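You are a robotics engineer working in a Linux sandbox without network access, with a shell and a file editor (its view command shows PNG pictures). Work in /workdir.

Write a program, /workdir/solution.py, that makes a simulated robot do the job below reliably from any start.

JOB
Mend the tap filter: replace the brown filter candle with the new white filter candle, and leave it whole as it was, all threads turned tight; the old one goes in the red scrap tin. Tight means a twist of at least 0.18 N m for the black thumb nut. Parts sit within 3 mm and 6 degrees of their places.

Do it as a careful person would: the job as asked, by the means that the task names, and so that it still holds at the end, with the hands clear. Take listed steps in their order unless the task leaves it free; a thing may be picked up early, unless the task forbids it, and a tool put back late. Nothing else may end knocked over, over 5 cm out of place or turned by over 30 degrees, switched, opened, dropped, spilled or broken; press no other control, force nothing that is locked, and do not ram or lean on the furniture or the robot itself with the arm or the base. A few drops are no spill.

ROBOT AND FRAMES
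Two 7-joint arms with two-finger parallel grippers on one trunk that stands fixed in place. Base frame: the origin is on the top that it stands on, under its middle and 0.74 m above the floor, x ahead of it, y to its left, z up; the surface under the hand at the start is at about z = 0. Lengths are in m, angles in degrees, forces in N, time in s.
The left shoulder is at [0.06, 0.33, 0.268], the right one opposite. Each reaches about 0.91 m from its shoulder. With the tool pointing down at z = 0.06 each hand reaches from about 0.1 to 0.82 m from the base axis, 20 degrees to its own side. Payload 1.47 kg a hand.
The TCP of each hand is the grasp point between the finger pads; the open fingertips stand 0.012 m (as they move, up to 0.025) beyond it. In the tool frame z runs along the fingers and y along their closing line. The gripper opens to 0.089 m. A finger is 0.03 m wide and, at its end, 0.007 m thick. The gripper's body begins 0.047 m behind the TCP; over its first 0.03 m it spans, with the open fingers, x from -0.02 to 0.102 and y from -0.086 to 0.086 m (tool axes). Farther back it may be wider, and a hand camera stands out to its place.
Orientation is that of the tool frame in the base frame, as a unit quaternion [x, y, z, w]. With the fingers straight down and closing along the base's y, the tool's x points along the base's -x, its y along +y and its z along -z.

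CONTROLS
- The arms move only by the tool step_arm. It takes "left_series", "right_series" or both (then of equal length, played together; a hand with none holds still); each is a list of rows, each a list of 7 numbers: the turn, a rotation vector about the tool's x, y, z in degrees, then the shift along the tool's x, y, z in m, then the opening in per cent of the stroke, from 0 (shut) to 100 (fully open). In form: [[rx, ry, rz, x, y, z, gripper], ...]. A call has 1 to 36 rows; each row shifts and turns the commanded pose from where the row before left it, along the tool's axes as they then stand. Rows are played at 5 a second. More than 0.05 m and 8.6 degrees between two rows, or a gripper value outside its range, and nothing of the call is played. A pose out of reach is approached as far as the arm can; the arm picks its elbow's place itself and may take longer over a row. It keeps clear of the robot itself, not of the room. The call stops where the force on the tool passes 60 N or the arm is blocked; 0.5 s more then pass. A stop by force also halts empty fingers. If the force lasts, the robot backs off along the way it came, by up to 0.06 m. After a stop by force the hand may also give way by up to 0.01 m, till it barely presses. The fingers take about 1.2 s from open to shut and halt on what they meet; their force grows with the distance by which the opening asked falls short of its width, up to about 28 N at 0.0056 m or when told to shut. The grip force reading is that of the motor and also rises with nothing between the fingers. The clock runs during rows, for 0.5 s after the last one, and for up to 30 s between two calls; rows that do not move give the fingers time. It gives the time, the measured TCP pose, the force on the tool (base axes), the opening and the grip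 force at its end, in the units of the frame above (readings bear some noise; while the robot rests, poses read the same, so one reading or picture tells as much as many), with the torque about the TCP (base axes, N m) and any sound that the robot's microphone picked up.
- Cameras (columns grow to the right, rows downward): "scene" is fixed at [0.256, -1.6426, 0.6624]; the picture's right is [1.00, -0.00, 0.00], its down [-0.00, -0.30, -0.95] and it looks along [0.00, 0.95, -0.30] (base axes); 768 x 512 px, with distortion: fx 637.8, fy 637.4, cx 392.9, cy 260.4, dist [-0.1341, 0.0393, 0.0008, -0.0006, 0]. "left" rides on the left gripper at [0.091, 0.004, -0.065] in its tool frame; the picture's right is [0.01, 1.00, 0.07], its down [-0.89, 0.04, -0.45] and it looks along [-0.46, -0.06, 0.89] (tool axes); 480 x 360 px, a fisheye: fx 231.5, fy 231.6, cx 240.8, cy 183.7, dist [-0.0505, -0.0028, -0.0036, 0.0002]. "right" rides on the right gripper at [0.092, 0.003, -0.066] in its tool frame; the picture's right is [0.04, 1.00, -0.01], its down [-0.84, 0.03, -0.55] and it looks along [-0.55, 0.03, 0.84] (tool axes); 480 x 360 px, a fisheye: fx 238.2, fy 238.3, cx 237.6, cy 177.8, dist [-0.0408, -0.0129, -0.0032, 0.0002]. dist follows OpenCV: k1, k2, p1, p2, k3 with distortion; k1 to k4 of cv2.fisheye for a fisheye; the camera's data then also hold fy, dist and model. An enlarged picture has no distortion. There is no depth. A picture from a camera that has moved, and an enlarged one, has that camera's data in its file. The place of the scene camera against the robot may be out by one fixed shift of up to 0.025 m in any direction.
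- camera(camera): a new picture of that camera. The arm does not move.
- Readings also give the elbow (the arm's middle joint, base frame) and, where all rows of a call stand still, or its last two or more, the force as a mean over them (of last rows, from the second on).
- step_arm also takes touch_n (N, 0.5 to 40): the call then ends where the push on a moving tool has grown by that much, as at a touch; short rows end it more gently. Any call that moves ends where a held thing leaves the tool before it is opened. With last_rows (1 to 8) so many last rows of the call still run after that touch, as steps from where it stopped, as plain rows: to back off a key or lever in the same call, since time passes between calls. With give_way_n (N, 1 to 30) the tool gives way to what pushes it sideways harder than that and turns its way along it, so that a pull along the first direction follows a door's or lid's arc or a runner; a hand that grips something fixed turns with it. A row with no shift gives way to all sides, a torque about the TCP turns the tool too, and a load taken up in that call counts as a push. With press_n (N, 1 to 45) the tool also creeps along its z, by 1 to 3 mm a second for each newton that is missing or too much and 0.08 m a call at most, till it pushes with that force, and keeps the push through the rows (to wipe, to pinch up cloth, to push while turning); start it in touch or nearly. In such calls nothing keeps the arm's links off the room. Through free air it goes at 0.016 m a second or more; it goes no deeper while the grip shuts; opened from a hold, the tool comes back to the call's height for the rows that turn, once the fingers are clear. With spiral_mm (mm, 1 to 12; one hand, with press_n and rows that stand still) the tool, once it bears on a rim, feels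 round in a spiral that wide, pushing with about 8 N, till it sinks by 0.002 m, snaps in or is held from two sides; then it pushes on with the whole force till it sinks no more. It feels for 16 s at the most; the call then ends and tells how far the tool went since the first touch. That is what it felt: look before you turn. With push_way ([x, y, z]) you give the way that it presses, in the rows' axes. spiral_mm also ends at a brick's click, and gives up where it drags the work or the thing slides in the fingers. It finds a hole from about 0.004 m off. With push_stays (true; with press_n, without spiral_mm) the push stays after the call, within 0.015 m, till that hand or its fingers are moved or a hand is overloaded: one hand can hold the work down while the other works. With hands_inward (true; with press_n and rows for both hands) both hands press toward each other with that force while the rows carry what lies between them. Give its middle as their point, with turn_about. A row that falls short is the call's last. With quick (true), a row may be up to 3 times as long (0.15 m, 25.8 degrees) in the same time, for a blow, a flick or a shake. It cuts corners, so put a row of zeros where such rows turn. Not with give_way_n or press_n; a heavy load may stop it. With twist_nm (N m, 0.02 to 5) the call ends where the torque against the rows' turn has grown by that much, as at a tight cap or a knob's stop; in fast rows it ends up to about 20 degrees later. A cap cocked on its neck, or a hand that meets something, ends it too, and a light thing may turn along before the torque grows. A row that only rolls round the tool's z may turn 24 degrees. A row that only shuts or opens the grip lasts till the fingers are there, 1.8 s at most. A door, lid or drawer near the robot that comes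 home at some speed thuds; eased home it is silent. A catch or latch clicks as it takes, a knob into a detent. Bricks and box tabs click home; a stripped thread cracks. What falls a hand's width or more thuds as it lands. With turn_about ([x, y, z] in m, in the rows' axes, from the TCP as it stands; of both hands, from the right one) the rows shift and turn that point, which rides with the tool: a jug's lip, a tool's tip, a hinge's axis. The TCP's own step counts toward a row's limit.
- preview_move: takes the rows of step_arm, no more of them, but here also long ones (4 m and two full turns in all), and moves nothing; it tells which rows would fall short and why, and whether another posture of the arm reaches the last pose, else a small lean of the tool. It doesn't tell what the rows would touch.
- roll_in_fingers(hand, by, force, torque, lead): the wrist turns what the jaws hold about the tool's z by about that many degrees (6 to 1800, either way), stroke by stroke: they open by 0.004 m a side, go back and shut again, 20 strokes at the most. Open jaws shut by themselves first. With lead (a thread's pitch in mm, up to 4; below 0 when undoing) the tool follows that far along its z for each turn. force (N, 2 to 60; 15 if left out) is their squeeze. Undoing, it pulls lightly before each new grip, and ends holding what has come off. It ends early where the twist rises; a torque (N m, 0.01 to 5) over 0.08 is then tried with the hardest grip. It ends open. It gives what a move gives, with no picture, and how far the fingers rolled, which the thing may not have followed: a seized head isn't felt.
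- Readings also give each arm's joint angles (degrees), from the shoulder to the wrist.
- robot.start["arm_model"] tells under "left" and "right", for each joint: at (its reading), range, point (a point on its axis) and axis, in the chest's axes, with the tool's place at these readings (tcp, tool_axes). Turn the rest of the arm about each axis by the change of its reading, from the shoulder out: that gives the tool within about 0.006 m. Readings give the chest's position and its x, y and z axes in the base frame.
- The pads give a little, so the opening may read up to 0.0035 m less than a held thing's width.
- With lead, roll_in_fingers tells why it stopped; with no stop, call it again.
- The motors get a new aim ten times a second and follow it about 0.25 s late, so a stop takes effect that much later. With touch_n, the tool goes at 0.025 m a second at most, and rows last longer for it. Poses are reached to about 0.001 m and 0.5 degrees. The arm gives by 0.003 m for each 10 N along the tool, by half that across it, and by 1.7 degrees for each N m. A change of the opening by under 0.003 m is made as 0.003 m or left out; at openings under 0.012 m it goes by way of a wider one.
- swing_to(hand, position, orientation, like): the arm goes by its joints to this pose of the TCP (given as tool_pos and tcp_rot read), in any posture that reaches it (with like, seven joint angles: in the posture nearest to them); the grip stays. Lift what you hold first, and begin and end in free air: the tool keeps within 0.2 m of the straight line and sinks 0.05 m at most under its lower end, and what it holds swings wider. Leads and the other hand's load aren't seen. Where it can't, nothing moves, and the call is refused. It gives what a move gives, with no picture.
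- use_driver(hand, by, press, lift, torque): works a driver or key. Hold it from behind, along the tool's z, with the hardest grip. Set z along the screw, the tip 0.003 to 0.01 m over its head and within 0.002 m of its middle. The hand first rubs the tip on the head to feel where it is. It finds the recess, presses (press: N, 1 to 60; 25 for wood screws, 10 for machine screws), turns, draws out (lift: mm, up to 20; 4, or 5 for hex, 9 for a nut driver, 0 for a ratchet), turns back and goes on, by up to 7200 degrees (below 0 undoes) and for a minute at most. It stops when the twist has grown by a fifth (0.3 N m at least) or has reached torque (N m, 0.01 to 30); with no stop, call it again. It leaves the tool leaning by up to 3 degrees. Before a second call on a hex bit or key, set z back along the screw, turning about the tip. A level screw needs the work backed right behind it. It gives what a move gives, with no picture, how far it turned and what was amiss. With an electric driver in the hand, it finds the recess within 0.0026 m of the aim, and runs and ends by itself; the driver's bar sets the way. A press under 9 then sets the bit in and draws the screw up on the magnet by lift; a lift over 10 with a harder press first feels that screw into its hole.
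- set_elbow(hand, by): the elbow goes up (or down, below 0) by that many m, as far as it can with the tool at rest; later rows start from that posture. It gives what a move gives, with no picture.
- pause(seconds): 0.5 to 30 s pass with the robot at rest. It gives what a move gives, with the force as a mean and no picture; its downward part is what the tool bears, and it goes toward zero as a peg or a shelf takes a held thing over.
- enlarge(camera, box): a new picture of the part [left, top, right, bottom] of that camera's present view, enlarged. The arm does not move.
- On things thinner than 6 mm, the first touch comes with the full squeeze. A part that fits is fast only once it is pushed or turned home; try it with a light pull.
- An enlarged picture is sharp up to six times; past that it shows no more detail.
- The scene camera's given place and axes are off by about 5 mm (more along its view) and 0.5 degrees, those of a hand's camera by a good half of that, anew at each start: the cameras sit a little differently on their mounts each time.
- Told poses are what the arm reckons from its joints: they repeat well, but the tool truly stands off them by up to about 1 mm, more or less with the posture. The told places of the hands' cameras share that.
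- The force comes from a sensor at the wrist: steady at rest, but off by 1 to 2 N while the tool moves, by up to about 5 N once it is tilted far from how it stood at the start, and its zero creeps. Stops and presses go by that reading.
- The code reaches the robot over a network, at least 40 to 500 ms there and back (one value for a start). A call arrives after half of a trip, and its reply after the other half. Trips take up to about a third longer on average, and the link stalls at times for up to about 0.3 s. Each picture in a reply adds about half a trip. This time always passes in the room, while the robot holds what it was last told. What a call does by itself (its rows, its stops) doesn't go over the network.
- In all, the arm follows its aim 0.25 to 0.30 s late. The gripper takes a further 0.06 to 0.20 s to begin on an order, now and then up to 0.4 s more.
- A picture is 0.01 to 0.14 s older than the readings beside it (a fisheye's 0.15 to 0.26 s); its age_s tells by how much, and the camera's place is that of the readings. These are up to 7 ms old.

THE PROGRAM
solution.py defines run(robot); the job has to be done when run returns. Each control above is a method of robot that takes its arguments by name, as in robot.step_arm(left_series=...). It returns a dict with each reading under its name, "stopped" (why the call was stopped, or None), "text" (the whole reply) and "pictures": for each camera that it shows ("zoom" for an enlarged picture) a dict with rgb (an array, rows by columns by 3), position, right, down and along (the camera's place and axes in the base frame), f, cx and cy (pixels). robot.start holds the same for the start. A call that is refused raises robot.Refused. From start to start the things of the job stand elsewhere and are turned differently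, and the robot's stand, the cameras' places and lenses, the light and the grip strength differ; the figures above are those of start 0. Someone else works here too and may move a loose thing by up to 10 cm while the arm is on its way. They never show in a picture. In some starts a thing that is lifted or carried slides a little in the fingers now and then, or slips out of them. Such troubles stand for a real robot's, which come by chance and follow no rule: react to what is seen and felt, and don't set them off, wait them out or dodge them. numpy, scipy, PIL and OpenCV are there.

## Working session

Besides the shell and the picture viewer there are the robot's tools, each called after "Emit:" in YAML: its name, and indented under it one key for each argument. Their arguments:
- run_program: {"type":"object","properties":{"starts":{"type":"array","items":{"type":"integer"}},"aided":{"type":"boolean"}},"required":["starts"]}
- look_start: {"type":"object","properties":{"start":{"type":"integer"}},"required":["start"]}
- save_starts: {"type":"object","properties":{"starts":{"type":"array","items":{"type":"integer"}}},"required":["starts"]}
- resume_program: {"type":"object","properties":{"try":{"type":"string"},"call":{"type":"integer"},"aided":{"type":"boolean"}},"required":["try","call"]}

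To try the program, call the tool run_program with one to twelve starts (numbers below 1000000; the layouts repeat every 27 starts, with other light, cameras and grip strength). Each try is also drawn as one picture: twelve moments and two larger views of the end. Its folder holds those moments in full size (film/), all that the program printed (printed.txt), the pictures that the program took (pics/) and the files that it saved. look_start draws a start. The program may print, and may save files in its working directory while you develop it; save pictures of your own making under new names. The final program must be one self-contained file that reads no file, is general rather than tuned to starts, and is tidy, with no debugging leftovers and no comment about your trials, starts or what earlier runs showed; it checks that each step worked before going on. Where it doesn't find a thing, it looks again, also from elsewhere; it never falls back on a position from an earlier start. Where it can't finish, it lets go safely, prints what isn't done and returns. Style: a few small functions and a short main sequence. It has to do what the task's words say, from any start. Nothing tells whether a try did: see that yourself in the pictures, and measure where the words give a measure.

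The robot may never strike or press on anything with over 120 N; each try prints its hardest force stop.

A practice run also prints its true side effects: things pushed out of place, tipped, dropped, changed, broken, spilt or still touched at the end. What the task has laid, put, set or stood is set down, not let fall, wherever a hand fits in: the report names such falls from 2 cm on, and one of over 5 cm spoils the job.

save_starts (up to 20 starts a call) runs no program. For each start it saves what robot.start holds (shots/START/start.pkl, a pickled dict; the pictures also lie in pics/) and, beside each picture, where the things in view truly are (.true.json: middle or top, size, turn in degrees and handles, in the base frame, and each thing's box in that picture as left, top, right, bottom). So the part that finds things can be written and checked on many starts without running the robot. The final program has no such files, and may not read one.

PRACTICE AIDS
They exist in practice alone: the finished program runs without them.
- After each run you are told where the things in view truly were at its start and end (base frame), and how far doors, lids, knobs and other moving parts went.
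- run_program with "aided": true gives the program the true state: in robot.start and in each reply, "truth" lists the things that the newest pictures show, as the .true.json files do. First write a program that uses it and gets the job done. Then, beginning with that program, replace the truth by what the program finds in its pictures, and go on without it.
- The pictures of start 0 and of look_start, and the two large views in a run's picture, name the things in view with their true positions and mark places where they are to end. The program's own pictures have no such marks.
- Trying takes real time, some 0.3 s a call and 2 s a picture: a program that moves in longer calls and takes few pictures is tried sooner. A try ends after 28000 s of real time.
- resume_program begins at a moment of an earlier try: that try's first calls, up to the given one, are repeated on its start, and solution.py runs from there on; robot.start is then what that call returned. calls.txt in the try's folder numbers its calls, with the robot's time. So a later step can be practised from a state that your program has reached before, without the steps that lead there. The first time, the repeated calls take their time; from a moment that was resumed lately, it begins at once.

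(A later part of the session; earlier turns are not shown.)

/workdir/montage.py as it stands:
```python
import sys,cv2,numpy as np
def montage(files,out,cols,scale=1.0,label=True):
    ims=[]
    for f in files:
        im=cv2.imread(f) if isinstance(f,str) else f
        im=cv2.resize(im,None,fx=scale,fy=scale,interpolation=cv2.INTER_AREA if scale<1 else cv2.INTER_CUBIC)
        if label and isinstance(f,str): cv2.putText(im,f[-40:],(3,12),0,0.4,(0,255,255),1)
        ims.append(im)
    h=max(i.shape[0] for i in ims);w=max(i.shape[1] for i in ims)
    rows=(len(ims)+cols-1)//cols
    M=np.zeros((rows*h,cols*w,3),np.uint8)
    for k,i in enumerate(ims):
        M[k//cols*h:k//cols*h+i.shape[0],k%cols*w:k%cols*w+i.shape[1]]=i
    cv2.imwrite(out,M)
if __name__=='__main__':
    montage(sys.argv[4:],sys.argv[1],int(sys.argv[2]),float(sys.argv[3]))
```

```bash
cd /workdir && cat src/e_job.py
```

```text
# ---------------------------------------------------------------- the bench and what is on it

def sized(shape, scale, lift=0):
    return [drum._replace(radius=drum.radius * scale, low=drum.low * scale + lift, high=drum.high * scale + lift)
            for drum in shape]


class Part:
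    """A part of the filter: its seat's height on the foot, and the width and height at which the fingertips take it."""

    def __init__(self, name, shape, seat, width, fingers):
        self.name, self.shape, self.seat, self.width, self.fingers = name, shape, seat, width, fingers
        self.frame, self.astray = None, False

    def rescale(self, scale):
        self.shape = sized(self.shape, scale)
        self.seat, self.width, self.fingers = self.seat * scale, self.width * scale, self.fingers * scale

    @property
    def radius(self):
        return max(drum.radius for drum in self.shape)

    @property
    def height(self):
        return max(drum.high for drum in self.shape)

    def hold(self, lean=0):
        """Its pose in the tool when it is taken from above."""
        return inv(tool_pose(UP * (self.fingers + fingertip(self.width)), 0, lean))


SURVEY = [("left", (.48, .05, .42), 15, 0), ("left", (.28, .12, .42), 20, -15),
          ("right", (.48, -.28, .42), 190, -20), ("right", (.28, -.14, .42), -20, -15)]
SECOND_SURVEY = [("left", (.40, .28, .42), 190, -15), ("left", (.38, -.02, .42), 180, -15),
                 ("right", (.50, -.10, .42), -15, -10), ("right", (.36, -.36, .42), 90, -25)]


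class Bench:
    """Knows where things are, finds them again, and takes the hands among them."""

    def __init__(self, robot):
        self.hands = {side: Hand(robot, side) for side in ("left", "right")}
        self.old = Part("brown candle", CANDLE, .037, .035, .070)
        self.new = Part("white candle", CANDLE, .037, .035, .070)
        self.tube = Part("clear tube", TUBE, .031, .0555, .080)
        self.lid = Part("lid", LID, .129, .031, .016)
        self.nut = Part("thumb nut", NUT, .153, .0255, .0035)
        self.parts = [self.old, self.new, self.tube, self.lid, self.nut]
        self.stack = [self.old, self.tube, self.lid, self.nut]
        self.foot, self.scale = pose(), 1
        self.tin = self.board = self.free = self.tall = None

    @property
    def table(self):
        return self.foot[2, 3]

    def other(self, hand):
        return next(each for each in self.hands.values() if each is not hand)

    def frame_of(self, part):
        return raised(self.foot, part.seat) if part in self.stack else part.frame

    def filter_shape(self):
        """The foot with the parts on it, less the edges that are faint or whose height is unsure."""
        shape = sized(FOOT, self.scale)
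        for part in self.stack:
            plain = part is self.lid or (part is self.stack[-1] and part is not self.nut)
            shape += [drum._replace(edges=drum.edges * plain) for drum in sized(part.shape, 1, part.seat)]
        return shape

    # ---- getting about

    def obstacles(self, but=()):
        """Posts (x, y, top, radius) for all but the given parts: the robot's own, the things', the unknown ground."""
        posts = [(0, 0, .1, .07), (-.01, 0, .35, .03), (*self.foot[:2, 3], .03, .09),
                 (*self.tin[:2], .03, .1), (*self.board[:2], .02, .13)]
        posts += [(*hand.shoulder[:2], .35, .1) for hand in self.hands.values()]
        if not set(but) & {*self.stack, "rod"}:
            posts.append((*self.foot[:2, 3], ROD_TOP * self.scale, .03))
        for part in self.parts:
            if part not in (*self.stack, *but):
                ends = transform(part.frame, np.outer([0, .5, 1], UP * part.height))
                posts += [(x, y, max(z - self.table, 2 * part.radius), part.radius) for x, y, z in ends]
        unknown = CELLS[::4, ::4][self.tall[::4, ::4]]
        return np.vstack([posts, np.c_[unknown + UP * .27, np.full(len(unknown), .01)]]) + (0, 0, self.table, 0)

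    def travel(self, hand, target):
        """Go to the target round the shoulder, the mast and the other hand, and over all else."""
        balls, start = hand_balls(hand.opening), hand.aim
        if hand.load:
            ends = transform(hand.hold, np.outer([hand.load.radius, hand.load.height], UP))
            balls = np.vstack([balls, np.c_[ends, [hand.load.radius] * 2]])
        turn = (hand.wrist_at(target) - hand.wrist
                + wrapped(bearing(hand.to_flange(target)) - bearing(hand.to_flange(start))))
        turn += wrapped(heading_of(target) - heading_of(start) - turn)
        lean = turn_of(inv(pose(turn=UP * turn) @ start) @ target)
        ends, obstacles = np.array([start[:3, 3], target[:3, 3]]), self.obstacles([hand.load])
        path = []
        for share in np.linspace(0, 1, int(max(norm(ends[1] - ends[0]) / .03, np.hypot(turn, norm(lean)) / 8)) + 2):
            point = ends[0] + (ends[1] - ends[0]) * share
            for centre, berth in ((self.other(hand).aim[:2, 3], .25), (0, .18), (hand.shoulder[:2], .26)):
                usual = np.interp(share, (0, 1), norm(ends[:, :2] - centre, axis=1))
                wanted = min(berth, usual + .2 * norm(ends[1] - ends[0]) * np.sin(np.pi * share))
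                point[:2] = centre + (point[:2] - centre) * max(1, wanted / norm(point[:2] - centre))
            path.append(pose(point, UP * turn * share) @ pose(turn=turn_of(start)) @ pose(turn=lean * share))
        lifts = ndimage.maximum_filter1d([lift_needed(tool, balls, obstacles, .015) for tool in path], 3)
        hand.move(*map(raised, path, lifts), target, pace=.048)

    def gate(self, hand, tool):
        """The high pose by which the hand comes to a place on the bench or leaves it."""
        for direction in np.linspace(bearing(hand.to_flange(tool)), 60 * hand.sense, 12):
            gate = hand.overhead(direction, np.clip(hand.wrist_at(tool), -140, 140))
            if norm((gate - self.other(hand).aim)[:2, 3]) > .33 and norm(gate[:2, 3]) > .2:
                break
        return gate

    def rest(self, hand):
        if not hand.resting:
            if hand.aim[2, 3] < .35:
                self.travel(hand, self.gate(hand, hand.aim))
            hand.swing(hand.overhead(60 * hand.sense))
            hand.resting = True

    def bring(self, hand, target, alone=True):
        if alone:
            self.rest(self.other(hand))
        if hand.resting:
            hand.swing(self.gate(hand, target))
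        self.travel(hand, target)

    def stance(self, hand, frame, hold, opening, lift, but):
        """The cost and the tool pose of the best way to have a part at that pose, turned anyhow about its axis."""
        balls, obstacles, options = hand_balls(opening), self.obstacles(but), [(np.inf, None)]
        for spin in range(0, 360, 15):
            tool = frame @ pose(turn=UP * spin) @ inv(hold)
            cost = (hand.strain(tool) + hand.strain(raised(tool, lift)) + abs(hand.wrist_at(tool) - hand.wrist) / 2000
                    + sum(weight * (lift_needed(tool, balls, obstacles, margin) > 0)
                          for margin, weight in ((0, 20), (.012, 2), (.03, .2))))
            options.append((cost, tool))
        return min(options, key=lambda option: option[0])

    # ---- finding

    def survey(self):
        """Look over the table from above for the filter, the white candle, the tin and free room."""
        for hand in sorted(self.hands.values(), key=lambda hand: -hand.sense * hand.aim[1, 3]):
            hand.move(raised(hand.aim, max(.38 - hand.aim[2, 3], 0)))
            self.rest(hand)
        views = []
        for outlooks in (SURVEY, SECOND_SURVEY):
            for side, *place in outlooks:
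                self.rest(self.other(self.hands[side]))
                self.hands[side].swing(tool_pose(*place))
                views.append(self.hands[side].look())
            if self.read_survey(views):
                return
        raise Setback("the filter, the white candle and the tin were not all found")

    def read_survey(self, views):
        self.free = np.any([ndimage.binary_opening(ndimage.binary_closing(table_colours(view, 0)[1]), iterations=2)
                            for view in views], axis=0)
        places = [place for place in CELLS[16:160:12, 8::12].reshape(-1, 3) if self.free[cells_near(place, .09)].any()]
        score, self.foot = search(views, self.filter_shape(), [pose(place) for place in places], grid(.03, .003))
        tins = [tin for tin in (find_tin(view, 0) for view in views) if tin is not None]
        if score < .55 or not tins:
            return False
        self.tin = min(tins, key=lambda tin: norm(tin - self.foot[:3, 3]))
        known = self.free | cells_near(self.tin, .1) | cells_near(self.foot[:3, 3], .09)
        self.tall = distance_to(distance_to(known) > .075) < .075
        room = distance_to(self.tall | cells_near(self.foot[:3, 3], .04)) > .035
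        frames = [pose(place + UP * .006) for place in places if room[cell_of(place)]]
        score, self.new.frame = search(views, CANDLE, frames, grid(.03, .003))
        self.board = self.new.frame[:3, 3]
        return score > .55

    def measure(self, hand, doubt):
        """Look at the filter from several sides: for its place and size, and for how the camera sits on the hand."""
        views, outward = [], bearing(self.foot[:3, 3] - hand.shoulder)
        hand.opening = STROKE
        for wrist, lean, height in ((120, 0, .27), (40, -25, .21), (-40, 10, .215), (-120, 0, .215)):
            options = [tool_pose(self.foot[:3, 3] + UP * height, outward + 180 + wrist, lean * share) for share in (1, .5, 0)]
            self.bring(hand, min(options, key=lambda tool: max(hand.strain(tool), .5)))
            self.spot_filter(hand)
            views.append(hand.close_up(self.filter_shape(), self.foot))
        found = fit(views, self.filter_shape(), self.foot, [.005] * 3, scale=doubt, camera=(.003, .3), reach=.006)
        if found.support < .4:
            raise Setback("the filter could not be measured")
        self.foot, self.scale, hand.correction = found.frame, self.scale * found.scale, hand.correction @ found.correction
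        for part in self.parts:
            part.rescale(found.scale)

    def spot_filter(self, hand):
        """Find the filter roughly in a whole picture, in case it has been moved."""
        view = hand.look()
        for span in (0, .12):
            frames = [pose(shift + UP * rise) @ self.foot for shift in grid(span, .03) for rise in (-.005, 0, .005)]
            score, frame = search([view], self.filter_shape(), frames, grid(.015, .0015))
            if score > .5:
                self.foot = pose((*frame[:2, 3], self.table))
                return
        raise Setback("the filter is not in sight")

    def locate_filter(self, hand):
        """Measure where the filter stands. Gives how far that is from where it was thought to be."""
        before = self.foot
        self.spot_filter(hand)
        shape = self.filter_shape()
        found = fit([hand.close_up(shape, self.foot)], shape, self.foot, (.003, .003, 0))
        if found.support < .35:
            raise Setback("the filter does not look as it should")
        self.foot = found.frame
        return norm((self.foot - before)[:3, 3])

    def locate(self, hand, part):
        """Measure where a part stands. Gives how far that is from where it was thought to be."""
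        if part in self.stack:
            return self.locate_filter(hand)
        before, view = part.frame, hand.look()
        for span in (0, .12):
            _, frame = search([view], part.shape, [pose(shift) @ before for shift in grid(span, .03)], grid(.015, .0015))
            found = fit([hand.close_up(part.shape, frame)], part.shape, frame, (.003, .003, .0003))
            if found.support > .45:
                part.frame = found.frame
                return norm((part.frame - before)[:3, 3])
        part.astray = True
        raise Setback(f"the {part.name} is not where it was")

    def check_hold(self, hand, view):
        """Measure how the part sits in the fingers, where it can slide and swivel."""
        part = hand.load
        frames = [hand.tool @ pose(UP * .012, Y * angle) @ pose(UP * -.012) @ hand.hold for angle in range(-15, 16, 3)]
        shifts = grid(.009, .001)[:, [0, 2, 1]] @ hand.tool[:3, :3].T
        _, moved = search([view], part.shape, frames, shifts)
        view = hand.close_up(part.shape, moved)
        found = max((fit([view], part.shape, frame, (.002, .0003, .002), tilt=(.3, 3), reach=.0015)
                     for frame in (hand.tool @ hand.hold, moved)), key=lambda found: found.support)
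        if found.support > .3:
            hand.hold = inv(hand.tool) @ found.frame


# ---------------------------------------------------------------- handling

def clearance(bench, part):
    """How far a part has to rise to come off the rod, or else off its peg or the table."""
    return ROD_TOP * bench.scale - part.seat + .016 if part in bench.stack else .035


def choose_hand(bench, part, goal, leans=(0,)):
    """The hand and the hold that suit both the part's place and its goal best."""
    options, fitting = [], norm((goal - bench.foot)[:2, 3]) < .01
    for hand, lean in product(bench.hands.values(), leans):
        hold, opening = part.hold(lean), part.width + .02
        cost = (bench.stance(hand, bench.frame_of(part), hold, opening, clearance(bench, part), [part])[0]
                + bench.stance(hand, goal, hold, opening, .2 - part.seat if fitting else .04, [part, "rod"])[0])
        options.append((cost + abs(lean) / 60 + .2 * hand.resting, hand, hold))
    return min(options, key=lambda option: option[0])


def reach_for(bench, hand, part, hold, alone=True):
    """Bring the open fingers over the part and look at it. Gives the pose for gripping it."""
    hand.opening = part.width + .02
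    for _ in range(4):
        frame = bench.frame_of(part)
        grasp = bench.stance(hand, frame, hold, hand.opening, clearance(bench, part), [part])[1]
        top = bench.table + ROD_TOP * bench.scale if part in bench.stack else frame[2, 3] + part.height
        bench.bring(hand, raised(grasp, top + .045 - grasp[2, 3]), alone)
        if bench.locate(hand, part) < .012:
            return bench.frame_of(part) @ inv(frame) @ grasp
    raise Setback(f"the {part.name} does not stay in one place")


def close_in(hand, grasp):
    hand.move(raised(grasp, hand.aim[2, 3] - grasp[2, 3]))
    if hand.feel(grasp) and hand.tool[2, 3] > grasp[2, 3] + .003:
        raise Setback("the fingers met something on their way down")


def lift_out(bench, hand, part, hold):
    rise = clearance(bench, part)
    hand.load, hand.hold = part, hold
    if part in bench.stack:
        bench.stack.remove(part)
    hand.move(raised(hand.aim, .003), raised(hand.aim, rise), pace=.015)


def pick(bench, hand, part, hold):
    close_in(hand, reach_for(bench, hand, part, hold))
    hand.grip(part)
    lift_out(bench, hand, part, hold)


def hover(bench, hand, place, height, but=()):
    """Carry the held part, upright, to that height over a place, and look."""
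    tool = bench.stance(hand, pose(place), hand.hold, hand.load.width + .02, height, [hand.load, *but])[1]
    bench.bring(hand, raised(tool, height))
    view = hand.look()
    bench.check_hold(hand, view)
    return view


def upright_at(hand, place):
    """The tool pose, nearest to the present one, that has the held part standing at a place."""
    return pose(place, UP * heading_of(hand.aim @ hand.hold)) @ inv(hand.hold)


def lower(hand, target, force=4):
    """Lower the held part till it bears. Gives how far above the target that was."""
    if not hand.feel(raised(target, .007), force):
        hand.feel(raised(target, -.012), force, pace=.002)
    return hand.tool[2, 3] - target[2, 3]


def set_down(hand, place):
    part, target = hand.load, upright_at(hand, place)
    hand.move(raised(target, hand.aim[2, 3] - target[2, 3]))
    if lower(hand, target) > .007:
        hand.move(raised(hand.aim, .03))
        return False
    hand.release()
    part.frame = pose(place)
    hand.move(raised(hand.aim, .04))
    return True


def parking_place(bench, part):
    """A free spot near the filter that a hand reaches with ease."""
    taken = ~bench.free | cells_near(bench.foot[:3, 3], .09) | cells_near(bench.tin, .09) | cells_near(bench.board, .12)
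    for other in bench.parts:
        if other is not part and other not in bench.stack:
            taken |= cells_near(other.frame[:3, 3], .045)
    cost = (norm(CELLS - bench.foot[:3, 3], axis=2) + 20 * np.maximum(.05 - distance_to(taken), 0)
            + 2 * np.maximum(.1 - distance_to(bench.tall | cells_near(np.zeros(2), .08)), 0))
    for hand in bench.hands.values():
        if not hand.resting:
            cost += 10 * np.maximum(abs(norm(CELLS[..., :2] - hand.shoulder[:2], axis=2) - .45) - .17, 0)
    return CELLS[np.unravel_index(cost.argmin(), cost.shape)] + UP * bench.table


def park(bench, hand):
    for _ in range(4):
        place = parking_place(bench, hand.load)
        seen, wood, _ = table_colours(hover(bench, hand, place, .045), bench.table)
        if wood[cells_near(place, .04) & seen].mean() > .3 and set_down(hand, place):
            return
        bench.free &= ~cells_near(place, .04)
    raise Setback(f"there is no room for the {hand.load.name}")


def put_in_tin(bench, hand):
    for _ in range(4):
        view = hover(bench, hand, bench.tin, .06)
        if set_down(hand, bench.tin * (1, 1, 0) + UP * (bench.table + .004)):
            return
    raise Setback("the brown candle could not be stood in the tin")


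def put_on_rod(bench, hand):
    """Thread the held part onto the rod and lower it to its seat; the nut, to where its thread begins."""
    part = hand.load
    seat = part.seat + THREAD * (part is bench.nut)
    depth = ROD_TOP * bench.scale - seat
    for _ in range(4):
        hover(bench, hand, bench.foot[:3, 3] + UP * seat, depth + .035, ["rod"])
        if bench.locate_filter(hand) > .012:
            continue
        target = upright_at(hand, bench.foot[:3, 3] + UP * seat)
        hand.move(raised(target, depth + .008))
        if not hand.feel(raised(target, depth - .004), pace=.002) and lower(hand, target, 6) < .003:
            hand.release()
            bench.stack.append(part)
            hand.move(raised(hand.aim, bench.table + ROD_TOP * bench.scale + .05 - hand.aim[2, 3]))
            return
        hand.move(raised(target, depth + .016), pace=.015)
    raise Setback(f"the {part.name} would not go onto the rod")


# ---------------------------------------------------------------- the thumb nut

PITCH, THREAD, TIGHT = .00125, .008, .28


def nut_hand(bench):
    """The hand that can best spin above the filter."""
    def cost(hand):
        away = bench.foot[:3, 3] - hand.shoulder
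        return (hand.strain(tool_pose(bench.foot[:3, 3] + UP * .22, bearing(away) + 180))
                + norm(away[:2]) + 100 * max(.25 - norm(away[:2]), 0))
    return min(bench.hands.values(), key=cost)


def steadying_pose(bench, hand):
    """A pose with the shut fingertips on the foot and the hand leaning away from the rod."""
    balls, obstacles = hand_balls(0)[:6], bench.obstacles(["rod"])
    home, options = bearing(hand.shoulder - bench.foot[:3, 3]), []
    for aside, roll in product(range(-40, 141, 10), (-90, 90)):
        side = home - hand.sense * aside
        spot = transform(bench.foot @ pose(turn=UP * side), np.array([.044, 0, FOOT_TOP]) * bench.scale)
        tool = tool_pose(spot + UP * .004, side + 180, 40) @ pose(-UP * fingertip(0), UP * roll)
        cost = (hand.strain(tool) + hand.strain(raised(tool, .04)) + abs(aside - 20) / 200
                + sum(weight * (lift_needed(tool, balls, obstacles, margin) > 0) for margin, weight in ((0, 20), (.02, 1))))
        options.append((cost, tool))
    return min(options, key=lambda option: option[0])[1]


def steady(bench, helper, worker):
    """Press the foot onto the table, so that it does not turn with the nut."""
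    helper.opening = 0
    for _ in range(3):
        target = steadying_pose(bench, helper)
        bench.bring(helper, raised(target, .01) @ pose(UP * -.04), alone=False)
        if bench.locate_filter(worker) < .002:
            helper.move(raised(target, .012))
            if helper.feel(raised(target, -.012), pace=.003) and abs(helper.tool[2, 3] - target[2, 3]) < .008:
                helper.play([np.eye(4)] * 6, press_n=20, push_stays=True, push_way=(-helper.tool[2, :3]).tolist())
                return
    raise Setback("the foot could not be held down")


def unsteady(bench, helper):
    helper.move(raised(helper.aim, .015), raised(helper.aim, .03) @ pose(UP * -.04))
    bench.rest(helper)


def take_nut(bench):
    """Set one hand's open fingers round the nut, with the other hand holding the foot."""
    worker = nut_hand(bench)
    grasp = inv(bench.foot) @ reach_for(bench, worker, bench.nut, bench.nut.hold())
    grasp[:2, 3] = 0
    steady(bench, bench.other(worker), worker)
    return worker, bench.foot @ grasp


def regrip(hand, nut, wrist):
    hand.jaws(nut.width + .008)
    hand.roll(hand.wrist - wrist)
    hand.grip(nut)


def unscrew(bench):
    worker, grasp = take_nut(bench)
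    close_in(worker, grasp)
    for stroke in range(14):
        regrip(worker, bench.nut, -145)
        worker.roll(-300, PITCH)
        before = worker.aim
        if stroke > 3:
            if not worker.feel(raised(before, .004), pace=.001):
                break
            worker.move(before)
    else:
        raise Setback("the nut would not come off")
    unsteady(bench, bench.other(worker))
    lift_out(bench, worker, bench.nut, bench.nut.hold())
    park(bench, worker)


def tighten(bench):
    worker, grasp = take_nut(bench)
    close_in(worker, raised(grasp, THREAD))
    for stroke in range(12):
        regrip(worker, bench.nut, 145)
        if worker.roll(300, PITCH, 23.9 if stroke < 6 else 10, twist_nm=.12):
            break
    regrip(worker, bench.nut, 60)
    for _ in range(20):
        worker.roll(3, pace=1.6)
    worker.jaws(.045)
    worker.move(raised(worker.aim, .05))
    unsteady(bench, bench.other(worker))


# ---------------------------------------------------------------- the job

def take_off(bench, part):
    _, hand, hold = choose_hand(bench, part, pose(parking_place(bench, part)))
    pick(bench, hand, part, hold)
    park(bench, hand)


def scrap(bench, part):
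    _, hand, hold = choose_hand(bench, part, pose(bench.tin), (0, -20, -35, -45))
    pick(bench, hand, part, hold)
    put_in_tin(bench, hand)


def put_back(bench, part):
    _, hand, hold = choose_hand(bench, part, raised(bench.foot, part.seat))
    pick(bench, hand, part, hold)
    put_on_rod(bench, hand)


def run(robot):
    bench = Bench(robot)
    bench.survey()
    worker = nut_hand(bench)
    bench.measure(bench.other(worker), .03)
    bench.measure(worker, .003)
    persist(bench, unscrew)
    for part in (bench.lid, bench.tube):
        persist(bench, take_off, part)
    persist(bench, scrap, bench.old)
    for part in (bench.new, bench.tube, bench.lid, bench.nut):
        persist(bench, put_back, part)
    persist(bench, tighten)
    for hand in bench.hands.values():
        bench.rest(hand)
```

```bash
cd /workdir && cat src/z_dev.py src/zz_tmp.py build.sh dev.py
```

```text
# ================================================================ DEV ONLY
import pickle as _pk, time as _time, traceback as _tb
_D = dict(calls=0, truth={}, bench=None, n=0, clock=0)
_NAMES = {'brown candle': 'brown filter candle', 'white candle': 'white filter candle', 'clear tube': 'clear filter tube', 'lid': 'blue filter lid', 'thumb nut': 'black thumb nut'}
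def _log(*a):
    with open('log.txt', 'a') as f: print(*a, file=f)
def _mm(v): return (np.array(v) * 1000).round(1).tolist()
class _Robot:
    def __init__(s, r):
        s.r, s.start, s.Refused = r, r.start, r.Refused
        s.note(r.start)
    def note(s, rep):
        for t in rep.get('truth') or []:
            o = _D['truth'].get(t['name'])
            if 'centre' in t and o and (norm(np.subtract(o['centre'], t['centre'])) > .0025 or abs(o['tilt'] - t['tilt']) > 1 or ('foot' in t['name'] and abs(o['yaw'] - t['yaw']) > 1)):
                _log('  T', t['name'], o['centre'], '->', t['centre'], 'yaw', t['yaw'], 'tilt', t['tilt'])
            _D['truth'][t['name']] = t
    def __getattr__(s, name):
        def call(**kw):
            try: rep = getattr(s.r, name)(**kw)
            except s.r.Refused as e:
                _log('!! REFUSED', name, e); raise
            _D['calls'] += 1; _D['clock'] = rep.get('clock', _D['clock'])
            if name in ('step_arm', 'swing_to', 'roll_in_fingers'):
                k = kw.get('hand') or ('left' if 'left_series' in kw else 'right')
                tool = pose(rep[k + '_tool_pos'], Rotation.from_quat(rep[k + '_tcp_rot']).as_rotvec(degrees=True))
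                o = {a: b for a, b in kw.items() if a in ('touch_n', 'twist_nm', 'press_n', 'spiral_mm')}
                ex = [l[:150] for l in rep['text'].split('\n') if not l.startswith(('left_', 'right_', 'chest', 'clock', 'right joints', 'left joints', 'stopped in', 'stops so'))]
                _log('   c%d' % _D['calls'], 't%.0f' % rep['clock'], k[0], name[:5], len(kw.get(k + '_series', [])), *o.items(), rep[k + '_tool_pos'], 'h%.0f l%.1f' % (heading_of(tool), 180 - tilt_of(tool[:3, 2])), 'F', rep[k + '_force'], 'Tz', rep[k + '_wrist_torque'][2], 'w', rep[k + '_grip_width'], 'j', np.round(rep[k + '_joint angles']).astype(int).tolist(), ('STOP ' + rep['stopped'][11:90]) if rep['stopped'] else '', *(['EXTRA'] + ex if ex else []))
            if name in ('camera', 'enlarge'): s.note(rep)
            return rep
        return call
def _pack(v):
    p = dict(v.picture); p['rgb'] = cv2.imencode('.jpg', p['rgb'], [cv2.IMWRITE_JPEG_QUALITY, 97, cv2.IMWRITE_JPEG_SAMPLING_FACTOR, cv2.IMWRITE_JPEG_SAMPLING_FACTOR_444])[1]
    return dict(picture=p, tool=v.tool, opening=v.opening, camera=v.camera)
def _dump(kind, **kw):
    _D['n'] += 1
    with open('data.pkl', 'ab') as f: _pk.dump(dict(kind=kind, n=_D['n'], call=_D['calls'], truth=dict(_D['truth']), ctx=_D.get('ctx'), **kw), f)
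    return _D['n']
_fit, _search = fit, search
def fit(views, shape, frame, *a, **kw):
    r = _fit(views, shape, frame, *a, **kw)
    n = _dump('fit', views=[_pack(v) for v in views], shape=[tuple(d) for d in shape], frame=frame, a=a, kw=kw, result=tuple(r))
    _log('  fit#%d' % n, 'support %.2f' % r.support, 'moved', _mm((r.frame - frame)[:3, 3]), *(['scale %.4f' % r.scale, 'cam', _mm(r.correction[:3, 3]), turn_of(r.correction).round(2)] if 'camera' in kw else []))
    return r
def search(views, shape, frames, shifts):
    r = _search(views, shape, frames, shifts)
    n = _dump('search', views=[_pack(v) for v in views], shape=[tuple(d) for d in shape], frames=np.array(frames, 'f'), shifts=shifts.astype('f'), result=r)
    _log('  search#%d' % n, len(frames), 'score %.2f' % r[0], _mm(r[1][:3, 3]))
    return r
def _cmp(part, frame):
    t = _D['truth'].get(_NAMES[part.name])
    return ('err', _mm(transform(frame, UP * part.height / 2) - t['centre']), 'tilt %.1f' % tilt_of(frame[:3, 2]), 'true', t['tilt']) if t else ()
def _cmpfoot(b):
    t = _D['truth'].get('blue filter foot')
    return ('err', _mm(b.foot[:3, 3] - [*t['centre'][:2], t['foot_top_z'][0]]), 'scale %.3f true %.3f' % (b.scale, sum(t['size']) / .472)) if t else (_mm(b.foot[:3, 3]), '%.3f' % b.scale)
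def _wrap(owner, name, after=None, head=False):
    f = owner[name] if isinstance(owner, dict) else getattr(owner, name)
    def g(*a, **kw):
        tag = ' '.join([name] + [getattr(x, 'name', None) or getattr(x, 'side', '') for x in a if isinstance(x, (Part, Hand))])
        if head: _log('#' * head, tag, 'c%d t%.0f' % (_D['calls'], _D['clock']))
        old = _D.get('ctx'); _D['ctx'] = tag + ''.join(' ' + x.load.name for x in a if isinstance(x, Hand) and x.load)
        try: r = f(*a, **kw)
        finally: _D['ctx'] = old
        if after: _log(' =', tag, *after(r, *a))
        return r
    g.__name__, g.__doc__ = f.__name__, f.__doc__
    if isinstance(owner, dict): owner[name] = g
    else: setattr(owner, name, g)
_wrap(Bench, 'measure', lambda r, b, *a: _cmpfoot(b), 2)
_wrap(Bench, 'survey', lambda r, b: (*_cmpfoot(b), *_cmp(b.new, b.new.frame), b.tin, _D['truth'].get('scrap', {}).get('top')), 2)
_wrap(Bench, 'locate_filter', lambda r, b, h: _cmpfoot(b))
_wrap(Bench, 'locate', lambda r, b, h, p: _cmp(p, b.frame_of(p)))
_wrap(Bench, 'check_hold', lambda r, b, h, *a: (h.load.name, 'hold', _mm(h.hold[:3, 3]), 'axis', np.degrees(h.hold[:2, 2]).round(1), *_cmp(h.load, h.tool @ h.hold)))
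_wrap(globals(), 'lower', lambda r, *a: ['%.1f' % (r * 1000)])
_wrap(globals(), 'choose_hand', lambda r, *a: ['%.2f' % r[0], r[1].side, 'lean %.0f' % (180 - tilt_of(r[2][:3, 2]))])
for _n in 'unscrew tighten take_off scrap put_back'.split(): _wrap(globals(), _n, head=2)
for _n in 'park put_in_tin put_on_rod steady unsteady'.split(): _wrap(globals(), _n, head=1)
_run = run
def run(robot):
    t = _time.time()
    try: _run(_Robot(robot))
    except Exception as e:
        _log('!! CRASH', _tb.format_exc()); print('CRASH', repr(e))
    _log('END real %.0f s cpu %.0f' % (_time.time() - t, _time.process_time()))
def persist(bench, step, *args):
    for _ in range(4):
        try:
            return step(bench, *args)
        except Setback as e:
            _log('!! SETBACK', e)
            for h in bench.hands.values():
                if h.resting: continue
                if h.load: raise
                if h.opening == 0: unsteady(bench, h); continue
                h.look()
                h.jaws(.08); h.move(raised(h.aim, max(0, .27 - h.aim[2, 3])))
                h.robot.pause(seconds=2); h.look()
            for p in bench.parts:
                if p.astray:
                    t = _D['truth'][_NAMES[p.name]]; _log('!! ASTRAY', t)
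                    if t['tilt'] > 10: raise
                    p.astray = False
                    p.frame = pose([*t['centre'][:2], t['foot_top_z'][0]])
                    if norm((p.frame - bench.foot)[:2, 3]) < .008: bench.stack.append(p)
#!/bin/bash
cd /workdir
if [ "$1" = final ]; then cat src/[a-y]_*.py > solution.py; else cat src/[a-y]_*.py src/z_dev.py $@ > solution.py; fi
python3 -c "import ast;ast.parse(open('solution.py').read());exec(open('solution.py').read())"; wc -l solution.py; date
import json, glob, pickle, time, sys
exec(''.join(open(f).read() for f in sorted(glob.glob('/workdir/src/[a-y]_*.py'))))
from montage import montage
def load(f):
    d=json.load(open(f.replace('.png','.json')))
    d={k:(np.array(v) if isinstance(v,list) else v) for k,v in d.items()}
    d['rgb']=cv2.imread(f)[:,:,::-1].copy(); return d
def fake_view(p, opening=0.089, corr=np.eye(4)):
    v=View(p,np.eye(4),opening,corr)
    m=pose((0.091,0.003,-0.065)); m[:3,:3]=np.transpose([[0,1,0],[-.866,0,-.5],[-.5,0,.866]])
    v.tool=v.camera@inv(m); return v
def sc(shape,s,z=0,edges=None): return [Drum(d.radius*s,(d.low+z)*s,(d.high+z)*s,d.edges if edges is None else edges,d.solid) for d in shape]
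def draw(view,shape,frame,size=1,nudge=np.eye(4),k=1):
    im=cv2.resize(view.picture['rgb'][:,:,::-1],None,fx=k,fy=k,interpolation=cv2.INTER_CUBIC)
    p,_=outline(shape,frame,view,.0015)
    for u in view.project(transform(frame,p*size),nudge):
        u=np.round((u+.5)*k-.5).astype(int); cv2.circle(im,tuple(int(x) for x in np.clip(u,-9,9999)),1,(0,255,0),-1)
    return im
```

```bash
cd /workdir && grep -n "" runs/008_start1/log.txt | sed -n '1,400p' | awk '/## unscrew/{f=1} f' | cut -c1-210 | sed 's/ j \[[^]]*\]//' | head -130
```

```text
41:## unscrew c54 t91
42:   c55 t95 r step_ 7 [0.293, -0.0348, 0.2012] h-210 l0.3 F [-0.2, 0.2, 0.1] Tz 0.0 w 0.044 
43:  search#13 3 score 0.83 [293.4, -34.9, -5.9]
44:  fit#14 support 0.79 moved [-0.1, 0.0, 0.0]
45: = locate_filter right err [0.3, 0.1, 2.1] scale 0.946 true 0.958
46: = locate right thumb nut err [0.3, 0.1, 0.6] tilt 0.0 true 0
47:# steady left right c58 t96
48:   c59 t98 l swing 0 [0.3393, 0.3062, 0.3673] h-153 l0.5 F [0.1, -0.1, -0.1] Tz -0.01 w 0.0888 
49:   c60 t103 l step_ 15 [0.2912, 0.0472, 0.0872] h-178 l40.3 F [-0.3, -0.4, 0.3] Tz 0.05 w 0.0 
50:  search#15 3 score 0.82 [293.3, -34.9, -5.9]
51:  fit#16 support 0.77 moved [0.1, 0.1, 0.0]
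52: = locate_filter right err [0.4, 0.2, 2.1] scale 0.946 true 0.958
53:   c64 t106 l step_ 1 [0.2923, 0.021, 0.0592] h-178 l40.1 F [-0.4, -0.6, 0.8] Tz 0.05 w 0.0 
54:   c65 t108 l step_ 9 ('touch_n', 4) [0.2921, 0.0226, 0.0432] h-178 l40.1 F [-0.2, -0.4, 0.9] Tz 0.04 w 0.0 STOP row 8 (left hand): the force on the tool changed by as much as
55:   c66 t110 l step_ 6 ('press_n', 20) [0.2922, 0.0226, 0.0431] h-178 l40.5 F [-6.8, 5.9, 18.5] Tz 0.03 w 0.0 
56:   c67 t111 r step_ 1 [0.2932, -0.0348, 0.2016] h-210 l0.2 F [-0.2, 0.3, 0.1] Tz 0.0 w 0.044 
57:   c68 t114 r step_ 7 ('touch_n', 4) [0.2932, -0.0344, 0.1672] h-210 l0.2 F [-0.2, 0.2, 0.2] Tz 0.0 w 0.044 
58:   c69 t115 r step_ 1 [0.2931, -0.0344, 0.1672] h-210 l0.2 F [-0.2, 0.2, 0.3] Tz 0.0 w 0.032 
59:   c70 t116 r step_ 3 [0.2933, -0.0347, 0.167] h79 l0.3 F [-0.3, 0.2, 0.3] Tz 0.0 w 0.032 
60:   c71 t117 r step_ 1 [0.2933, -0.0347, 0.1671] h79 l0.3 F [-0.7, 0.2, 0.4] Tz -0.01 w 0.0248 
61:   c72 t121 r step_ 13 [0.2935, -0.0347, 0.1682] h19 l0.0 F [0.1, 0.4, 0.0] Tz 0.02 w 0.0248 
62:   c73 t122 r step_ 1 [0.2935, -0.0348, 0.1683] h19 l0.0 F [-0.3, 0.2, -0.2] Tz 0.0 w 0.0316 
63:   c74 t125 r step_ 13 [0.2932, -0.0341, 0.1689] h86 l0.1 F [-0.3, 0.3, 0.2] Tz 0.0 w 0.0316 
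64:   c75 t127 r step_ 1 [0.2932, -0.0344, 0.1686] h86 l0.1 F [-0.7, 0.2, 0.1] Tz -0.02 w 0.024 
65:   c76 t130 r step_ 13 [0.2936, -0.0348, 0.1695] h26 l0.2 F [1.9, -1.9, -0.9] Tz -0.02 w 0.024 
66:   c77 t131 r step_ 1 [0.2927, -0.0346, 0.1698] h26 l0.2 F [-0.3, 0.1, 0.0] Tz -0.01 w 0.0324 
67:   c78 t135 r step_ 13 [0.2927, -0.0349, 0.17] h86 l0.3 F [-0.4, 0.2, 0.2] Tz 0.0 w 0.0324 
68:   c79 t136 r step_ 1 [0.293, -0.035, 0.1701] h86 l0.3 F [0.4, 0.1, 0.3] Tz -0.01 w 0.0244 
69:   c80 t139 r step_ 13 [0.2933, -0.0349, 0.171] h26 l0.2 F [-0.4, 0.2, 0.1] Tz 0.0 w 0.0244 
70:   c81 t140 r step_ 1 [0.2933, -0.0349, 0.171] h26 l0.2 F [-0.3, -0.1, 0.0] Tz -0.01 w 0.0324 
71:   c82 t144 r step_ 13 [0.2935, -0.0344, 0.1714] h86 l0.3 F [-0.3, 0.6, -0.6] Tz -0.01 w 0.0324 
72:   c83 t145 r step_ 1 [0.2934, -0.0344, 0.1712] h86 l0.3 F [-0.5, -0.2, 0.0] Tz -0.01 w 0.0248 
73:   c84 t149 r step_ 13 [0.294, -0.0347, 0.1722] h26 l0.2 F [1.5, -2.0, 0.1] Tz -0.01 w 0.0248 
74:   c85 t150 r step_ 1 [0.2936, -0.0344, 0.1723] h26 l0.2 F [-0.3, -0.1, 0.0] Tz -0.01 w 0.032 
75:   c86 t153 r step_ 13 [0.2933, -0.0343, 0.1725] h86 l0.3 F [-0.4, 0.2, 0.1] Tz 0.0 w 0.032 
76:   c87 t155 r step_ 1 [0.2936, -0.0345, 0.1728] h86 l0.2 F [0.7, -0.2, 0.6] Tz -0.02 w 0.024 
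77:   c88 t158 r step_ 13 [0.2939, -0.0346, 0.1738] h26 l0.2 F [1.8, -1.8, 0.5] Tz -0.02 w 0.024 
78:   c89 t159 r step_ 5 ('touch_n', 4) [0.2939, -0.0346, 0.1738] h26 l0.2 F [0.5, -0.4, -0.1] Tz 0.01 w 0.024 STOP row 4 (right hand): the force on the tool changed by as much 
79:   c90 t160 r step_ 1 [0.2939, -0.0346, 0.1737] h26 l0.2 F [1.6, -1.9, 0.2] Tz 0.01 w 0.024 
80:   c91 t162 r step_ 1 [0.2923, -0.0349, 0.1739] h26 l0.2 F [-0.4, 0.2, 0.1] Tz -0.01 w 0.0324 
81:   c92 t165 r step_ 13 [0.2924, -0.0344, 0.1735] h86 l0.1 F [0.1, -0.4, 0.2] Tz 0.0 w 0.0324 
82:   c93 t166 r step_ 1 [0.2933, -0.0344, 0.1737] h86 l0.1 F [2.5, 0.2, -0.1] Tz -0.01 w 0.0244 
83:   c94 t170 r step_ 13 [0.2941, -0.0348, 0.1746] h26 l0.3 F [3.4, -0.1, -0.5] Tz -0.02 w 0.0244 
84:   c95 t171 r step_ 5 ('touch_n', 4) [0.2941, -0.0348, 0.1746] h27 l0.4 F [0.5, -0.3, -0.4] Tz 0.01 w 0.0244 STOP row 3 (right hand): the force on the tool changed by as much
85:   c96 t172 r step_ 1 [0.294, -0.0349, 0.1746] h26 l0.3 F [4.8, 1.1, -1.7] Tz 0.01 w 0.0244 
86:   c97 t174 r step_ 1 [0.294, -0.0349, 0.1747] h26 l0.3 F [-0.3, 0.2, -0.1] Tz -0.01 w 0.0324 
87:   c98 t177 r step_ 13 [0.292, -0.0342, 0.1745] h86 l0.2 F [-0.3, 0.2, -0.1] Tz -0.01 w 0.0324 
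88:   c99 t179 r step_ 1 [0.2934, -0.0345, 0.1753] h86 l0.3 F [2.9, 0.1, 0.1] Tz -0.01 w 0.0248 
89:   c100 t182 r step_ 13 [0.294, -0.0347, 0.1763] h26 l0.1 F [4.9, -1.6, -0.3] Tz -0.01 w 0.0248 
90:   c101 t184 r step_ 5 ('touch_n', 4) [0.2939, -0.0347, 0.1763] h27 l0.1 F [4.1, -0.2, -0.8] Tz 0.0 w 0.0248 STOP row 4 (right hand): the force on the tool changed by as much
91:   c102 t185 r step_ 1 [0.2939, -0.0348, 0.1763] h26 l0.1 F [5.2, -1.7, -0.5] Tz 0.01 w 0.0248 
92:   c103 t186 r step_ 1 [0.2939, -0.0347, 0.1763] h26 l0.2 F [-0.5, 0.1, 0.4] Tz 0.0 w 0.032 
93:   c104 t190 r step_ 13 [0.2918, -0.0349, 0.1757] h85 l0.3 F [-0.2, 0.2, 0.1] Tz 0.0 w 0.032 
94:   c105 t191 r step_ 1 [0.2933, -0.0346, 0.1761] h85 l0.4 F [3.9, 0.6, 0.1] Tz -0.02 w 0.024 
95:   c106 t195 r step_ 13 [0.2934, -0.0349, 0.1768] h26 l0.2 F [4.7, -1.9, -0.4] Tz 0.01 w 0.024 
96:   c107 t197 r step_ 5 ('touch_n', 4) [0.2936, -0.0344, 0.1791] h26 l0.0 F [2.0, -2.0, 0.8] Tz 0.0 w 0.024 STOP row 5 (right hand): the force on the tool changed by as much a
97:   c108 t198 r step_ 1 [0.2934, -0.0353, 0.1783] h25 l0.6 F [4.6, -0.8, 0.8] Tz 0.0 w 0.024 
98:   c109 t200 r step_ 1 [0.2934, -0.0353, 0.178] h25 l0.5 F [-0.1, 0.1, 0.3] Tz 0.0 w 0.032 
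99:   c110 t203 r step_ 13 [0.2913, -0.0344, 0.1766] h85 l0.6 F [-0.2, 0.1, 0.3] Tz 0.0 w 0.032 
100:   c111 t205 r step_ 1 [0.2925, -0.0346, 0.1772] h86 l0.6 F [3.0, -0.6, 0.3] Tz -0.01 w 0.0244 
101:   c112 t208 r step_ 13 [0.2935, -0.035, 0.179] h26 l0.4 F [4.9, -2.1, -0.3] Tz 0.01 w 0.0244 
102:   c113 t210 r step_ 5 ('touch_n', 4) [0.2932, -0.0351, 0.1806] h26 l0.7 F [4.3, -0.2, -0.3] Tz 0.0 w 0.0244 STOP row 5 (right hand): the force on the tool changed by as muc
103:   c114 t211 r step_ 1 [0.2932, -0.0349, 0.1793] h25 l0.3 F [5.8, -1.6, 1.0] Tz 0.0 w 0.0244 
104:   c115 t213 r step_ 1 [0.2933, -0.035, 0.1792] h25 l0.4 F [-0.3, -0.1, 0.0] Tz 0.0 w 0.0316 
105:   c116 t216 r step_ 13 [0.2912, -0.0344, 0.1776] h85 l0.5 F [-0.4, 0.1, 0.0] Tz 0.0 w 0.0316 
106:   c117 t218 r step_ 1 [0.2928, -0.0343, 0.1784] h85 l0.4 F [3.5, -0.3, 0.2] Tz 0.01 w 0.0248 
107:   c118 t221 r step_ 13 [0.2939, -0.035, 0.1795] h26 l0.4 F [6.9, 0.3, -1.0] Tz 0.01 w 0.0248 
108:   c119 t223 r step_ 5 ('touch_n', 4) [0.2933, -0.0353, 0.1804] h26 l0.1 F [4.1, -0.2, -0.9] Tz 0.01 w 0.0248 STOP row 5 (right hand): the force on the tool changed by as mu
109:   c120 t224 r step_ 1 [0.293, -0.0349, 0.1805] h26 l0.5 F [5.3, -3.5, 1.9] Tz 0.01 w 0.0248 
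110:   c121 t226 r step_ 1 [0.2932, -0.0354, 0.1802] h26 l0.3 F [-0.3, -0.2, 0.1] Tz 0.0 w 0.032 
111:   c122 t229 r step_ 13 [0.2902, -0.0337, 0.1795] h85 l0.6 F [-0.2, -0.1, 0.1] Tz 0.0 w 0.032 
112:   c123 t231 r step_ 1 [0.2927, -0.0342, 0.18] h85 l0.6 F [5.7, -0.3, 0.2] Tz 0.0 w 0.0248 
113:   c124 t234 r step_ 13 [0.3, -0.0367, 0.1871] h-37 l1.2 F [5.9, -4.3, -0.8] Tz -0.09 w 0.014 STOP row 11 (right hand): the held thing left the tool; the commanded pose is n
114:   c125 t236 r step_ 5 ('touch_n', 4) [0.3036, -0.0377, 0.1896] h-37 l1.6 F [5.8, -3.9, -1.1] Tz -0.08 w 0.014 STOP row 4 (right hand): the force on the tool changed by as m
115:   c126 t236 r step_ 1 [0.3021, -0.0355, 0.1902] h-37 l1.6 F [9.5, -3.0, 2.1] Tz -0.14 w 0.0144 
116:   c127 t239 r step_ 1 [0.3021, -0.0358, 0.1903] h-37 l1.8 F [-0.3, 0.0, -0.1] Tz 0.0 w 0.032 
117:   c128 t242 r step_ 11 [0.2965, -0.0339, 0.1877] h83 l1.1 F [-0.3, 0.2, -0.1] Tz 0.0 w 0.032 
118:   c129 t243 r step_ 1 [0.2976, -0.0349, 0.1877] h83 l1.2 F [-0.4, 0.1, 0.3] Tz 0.0 w 0.014 
119:!! SETBACK the fingers did not get hold of the thumb nut
120:# unsteady left c129 t243
121:   c130 t244 l step_ 3 [0.2909, 0.0482, 0.09] h-178 l40.3 F [0.0, -0.4, 0.3] Tz 0.01 w 0.0 
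122:   c131 t248 l step_ 15 [0.3402, 0.3078, 0.3689] h-154 l0.4 F [-0.2, 0.1, 0.2] Tz -0.01 w 0.0 
123:   c132 t250 l swing 0 [0.2007, 0.5715, 0.3679] h-120 l0.1 F [0.0, 0.3, 0.3] Tz 0.01 w 0.0 
124:  T blue filter foot [0.293, -0.035, 0.074] -> [0.305, -0.045, 0.074] yaw -98.0 tilt 0
125:  T clear filter tube [0.293, -0.035, 0.071] -> [0.306, -0.045, 0.071] yaw -95.0 tilt 0
126:  T blue filter lid [0.293, -0.035, 0.127] -> [0.305, -0.046, 0.127] yaw -101.0 tilt 0
127:  T black thumb nut [0.293, -0.035, 0.146] -> [0.306, -0.045, 0.154] yaw 77.0 tilt 0
128:  T brown filter candle [0.293, -0.035, 0.071] -> [0.306, -0.046, 0.071] yaw -97.0 tilt 0
129:   c135 t254 r step_ 1 [0.2975, -0.0345, 0.1875] h83 l1.2 F [-0.5, 0.0, 0.3] Tz -0.01 w 0.0804 
130:   c136 t255 r step_ 3 [0.2974, -0.0344, 0.2696] h83 l1.2 F [-0.2, -0.1, -0.1] Tz -0.01 w 0.0804 
131:## unscrew c139 t259
132:   c140 t263 r step_ 11 [0.2932, -0.0349, 0.2011] h-210 l0.3 F [-0.3, -0.1, 0.0] Tz -0.01 w 0.0444 
133:  search#17 3 score 0.75 [306.9, -45.3, -5.9]
134:  fit#18 support 0.68 moved [-1.5, -0.4, 0.0]
135: = locate_filter right err [0.4, -0.8, 2.1] scale 0.946 true 0.958
136: = locate right thumb nut err [-0.6, -0.8, -7.4] tilt 0.0 true 0
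137:   c144 t266 r step_ 4 [0.3055, -0.0456, 0.2013] h-195 l0.1 F [-0.3, 0.0, 0.0] Tz 0.0 w 0.0444 
138:  search#19 3 score 0.80 [305.4, -45.8, -5.9]
139:  fit#20 support 0.69 moved [0.0, -0.1, 0.0]
140: = locate_filter right err [0.4, -0.8, 2.1] scale 0.946 true 0.958
141: = locate right thumb nut err [-0.6, -0.8, -7.4] tilt 0.0 true 0
142:# steady left right c147 t268
143:   c148 t270 l swing 0 [0.3413, 0.3227, 0.3679] h-132 l0.1 F [-0.1, -0.1, 0.3] Tz 0.0 w 0.0 
144:   c149 t275 l step_ 16 [0.2843, 0.0372, 0.0871] h-167 l39.8 F [0.1, -0.5, 0.8] Tz 0.02 w 0.0 
145:  search#21 3 score 0.80 [305.4, -45.8, -5.9]
146:  fit#22 support 0.69 moved [0.0, 0.1, 0.0]
147: = locate_filter right err [0.4, -0.7, 2.1] scale 0.946 true 0.958
148:   c153 t278 l step_ 1 [0.2908, 0.0108, 0.0581] h-167 l39.8 F [-0.1, -0.4, 0.3] Tz 0.03 w 0.0 
149:   c154 t280 l step_ 9 ('touch_n', 4) [0.291, 0.0116, 0.0433] h-167 l39.8 F [-0.2, -0.1, 0.8] Tz 0.03 w 0.0 STOP row 7 (left hand): the force on the tool changed by as much a
150:   c155 t282 l step_ 6 ('press_n', 20) [0.2908, 0.0116, 0.0431] h-167 l40.5 F [-5.1, 5.8, 19.1] Tz 0.01 w 0.0 
151:   c156 t283 r step_ 1 [0.3055, -0.0455, 0.2014] h-195 l0.1 F [-0.1, -0.1, 0.1] Tz -0.01 w 0.0444 
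152:   c157 t285 r step_ 7 ('touch_n', 4) [0.3052, -0.0458, 0.1671] h-195 l0.1 F [-0.1, -0.1, 0.0] Tz 0.0 w 0.0444 
153:   c158 t286 r step_ 1 [0.3051, -0.0457, 0.1672] h-195 l0.1 F [-0.1, -0.1, 0.1] Tz 0.0 w 0.0324 
154:   c159 t288 r step_ 4 [0.3057, -0.0454, 0.1668] h76 l0.2 F [-0.2, -0.1, 0.1] Tz -0.01 w 0.0324 
155:   c160 t289 r step_ 1 [0.3056, -0.0453, 0.1668] h76 l0.2 F [-0.3, 0.0, 0.1] Tz -0.01 w 0.0236 
156:   c161 t293 r step_ 13 [0.3055, -0.0454, 0.1681] h17 l0.1 F [-0.3, -0.1, -0.1] Tz -0.01 w 0.0236 
157:   c162 t294 r step_ 1 [0.3056, -0.0455, 0.1681] h17 l0.1 F [-0.3, 0.0, 0.1] Tz -0.01 w 0.0328 
158:   c163 t297 r step_ 13 [0.3054, -0.0457, 0.168] h83 l0.2 F [-0.4, 0.0, 0.2] Tz 0.0 w 0.0328 
159:   c164 t299 r step_ 1 [0.3055, -0.0456, 0.1684] h83 l0.1 F [-0.5, -0.2, 0.4] Tz -0.01 w 0.024 
160:   c165 t302 r step_ 13 [0.3049, -0.0453, 0.1694] h23 l0.2 F [-0.3, -0.1, -0.1] Tz 0.0 w 0.024 
161:   c166 t304 r step_ 1 [0.3048, -0.0453, 0.1694] h23 l0.2 F [-0.4, -0.1, 0.1] Tz 0.0 w 0.032 
162:   c167 t308 r step_ 13 [0.3053, -0.0455, 0.1698] h83 l0.3 F [-0.5, 0.1, 0.2] Tz 0.0 w 0.032 
163:   c168 t309 r step_ 1 [0.3053, -0.0455, 0.1699] h83 l0.3 F [-0.4, -0.1, 0.3] Tz -0.01 w 0.0248 
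164:   c169 t312 r step_ 13 [0.305, -0.0453, 0.1705] h23 l0.3 F [-0.2, 0.1, -0.2] Tz 0.0 w 0.0248 
165:   c170 t314 r step_ 1 [0.3049, -0.0453, 0.1705] h23 l0.3 F [-0.3, 0.1, 0.0] Tz -0.01 w 0.0324 
166:   c171 t317 r step_ 13 [0.305, -0.0453, 0.1707] h83 l0.3 F [-0.4, 0.2, 0.0] Tz -0.01 w 0.0324 
167:   c172 t319 r step_ 1 [0.3055, -0.0455, 0.171] h83 l0.2 F [-0.3, 0.1, 0.4] Tz -0.01 w 0.0244 
168:   c173 t322 r step_ 13 [0.3048, -0.0455, 0.1719] h24 l0.2 F [-0.6, 0.1, 0.0] Tz -0.01 w 0.0244 
169:   c174 t323 r step_ 1 [0.3047, -0.0454, 0.172] h24 l0.2 F [-0.3, 0.0, 0.2] Tz -0.01 w 0.032 
170:   c175 t327 r step_ 13 [0.3052, -0.0452, 0.172] h83 l0.1 F [-0.3, 0.0, 0.0] Tz -0.01 w 0.032 
```

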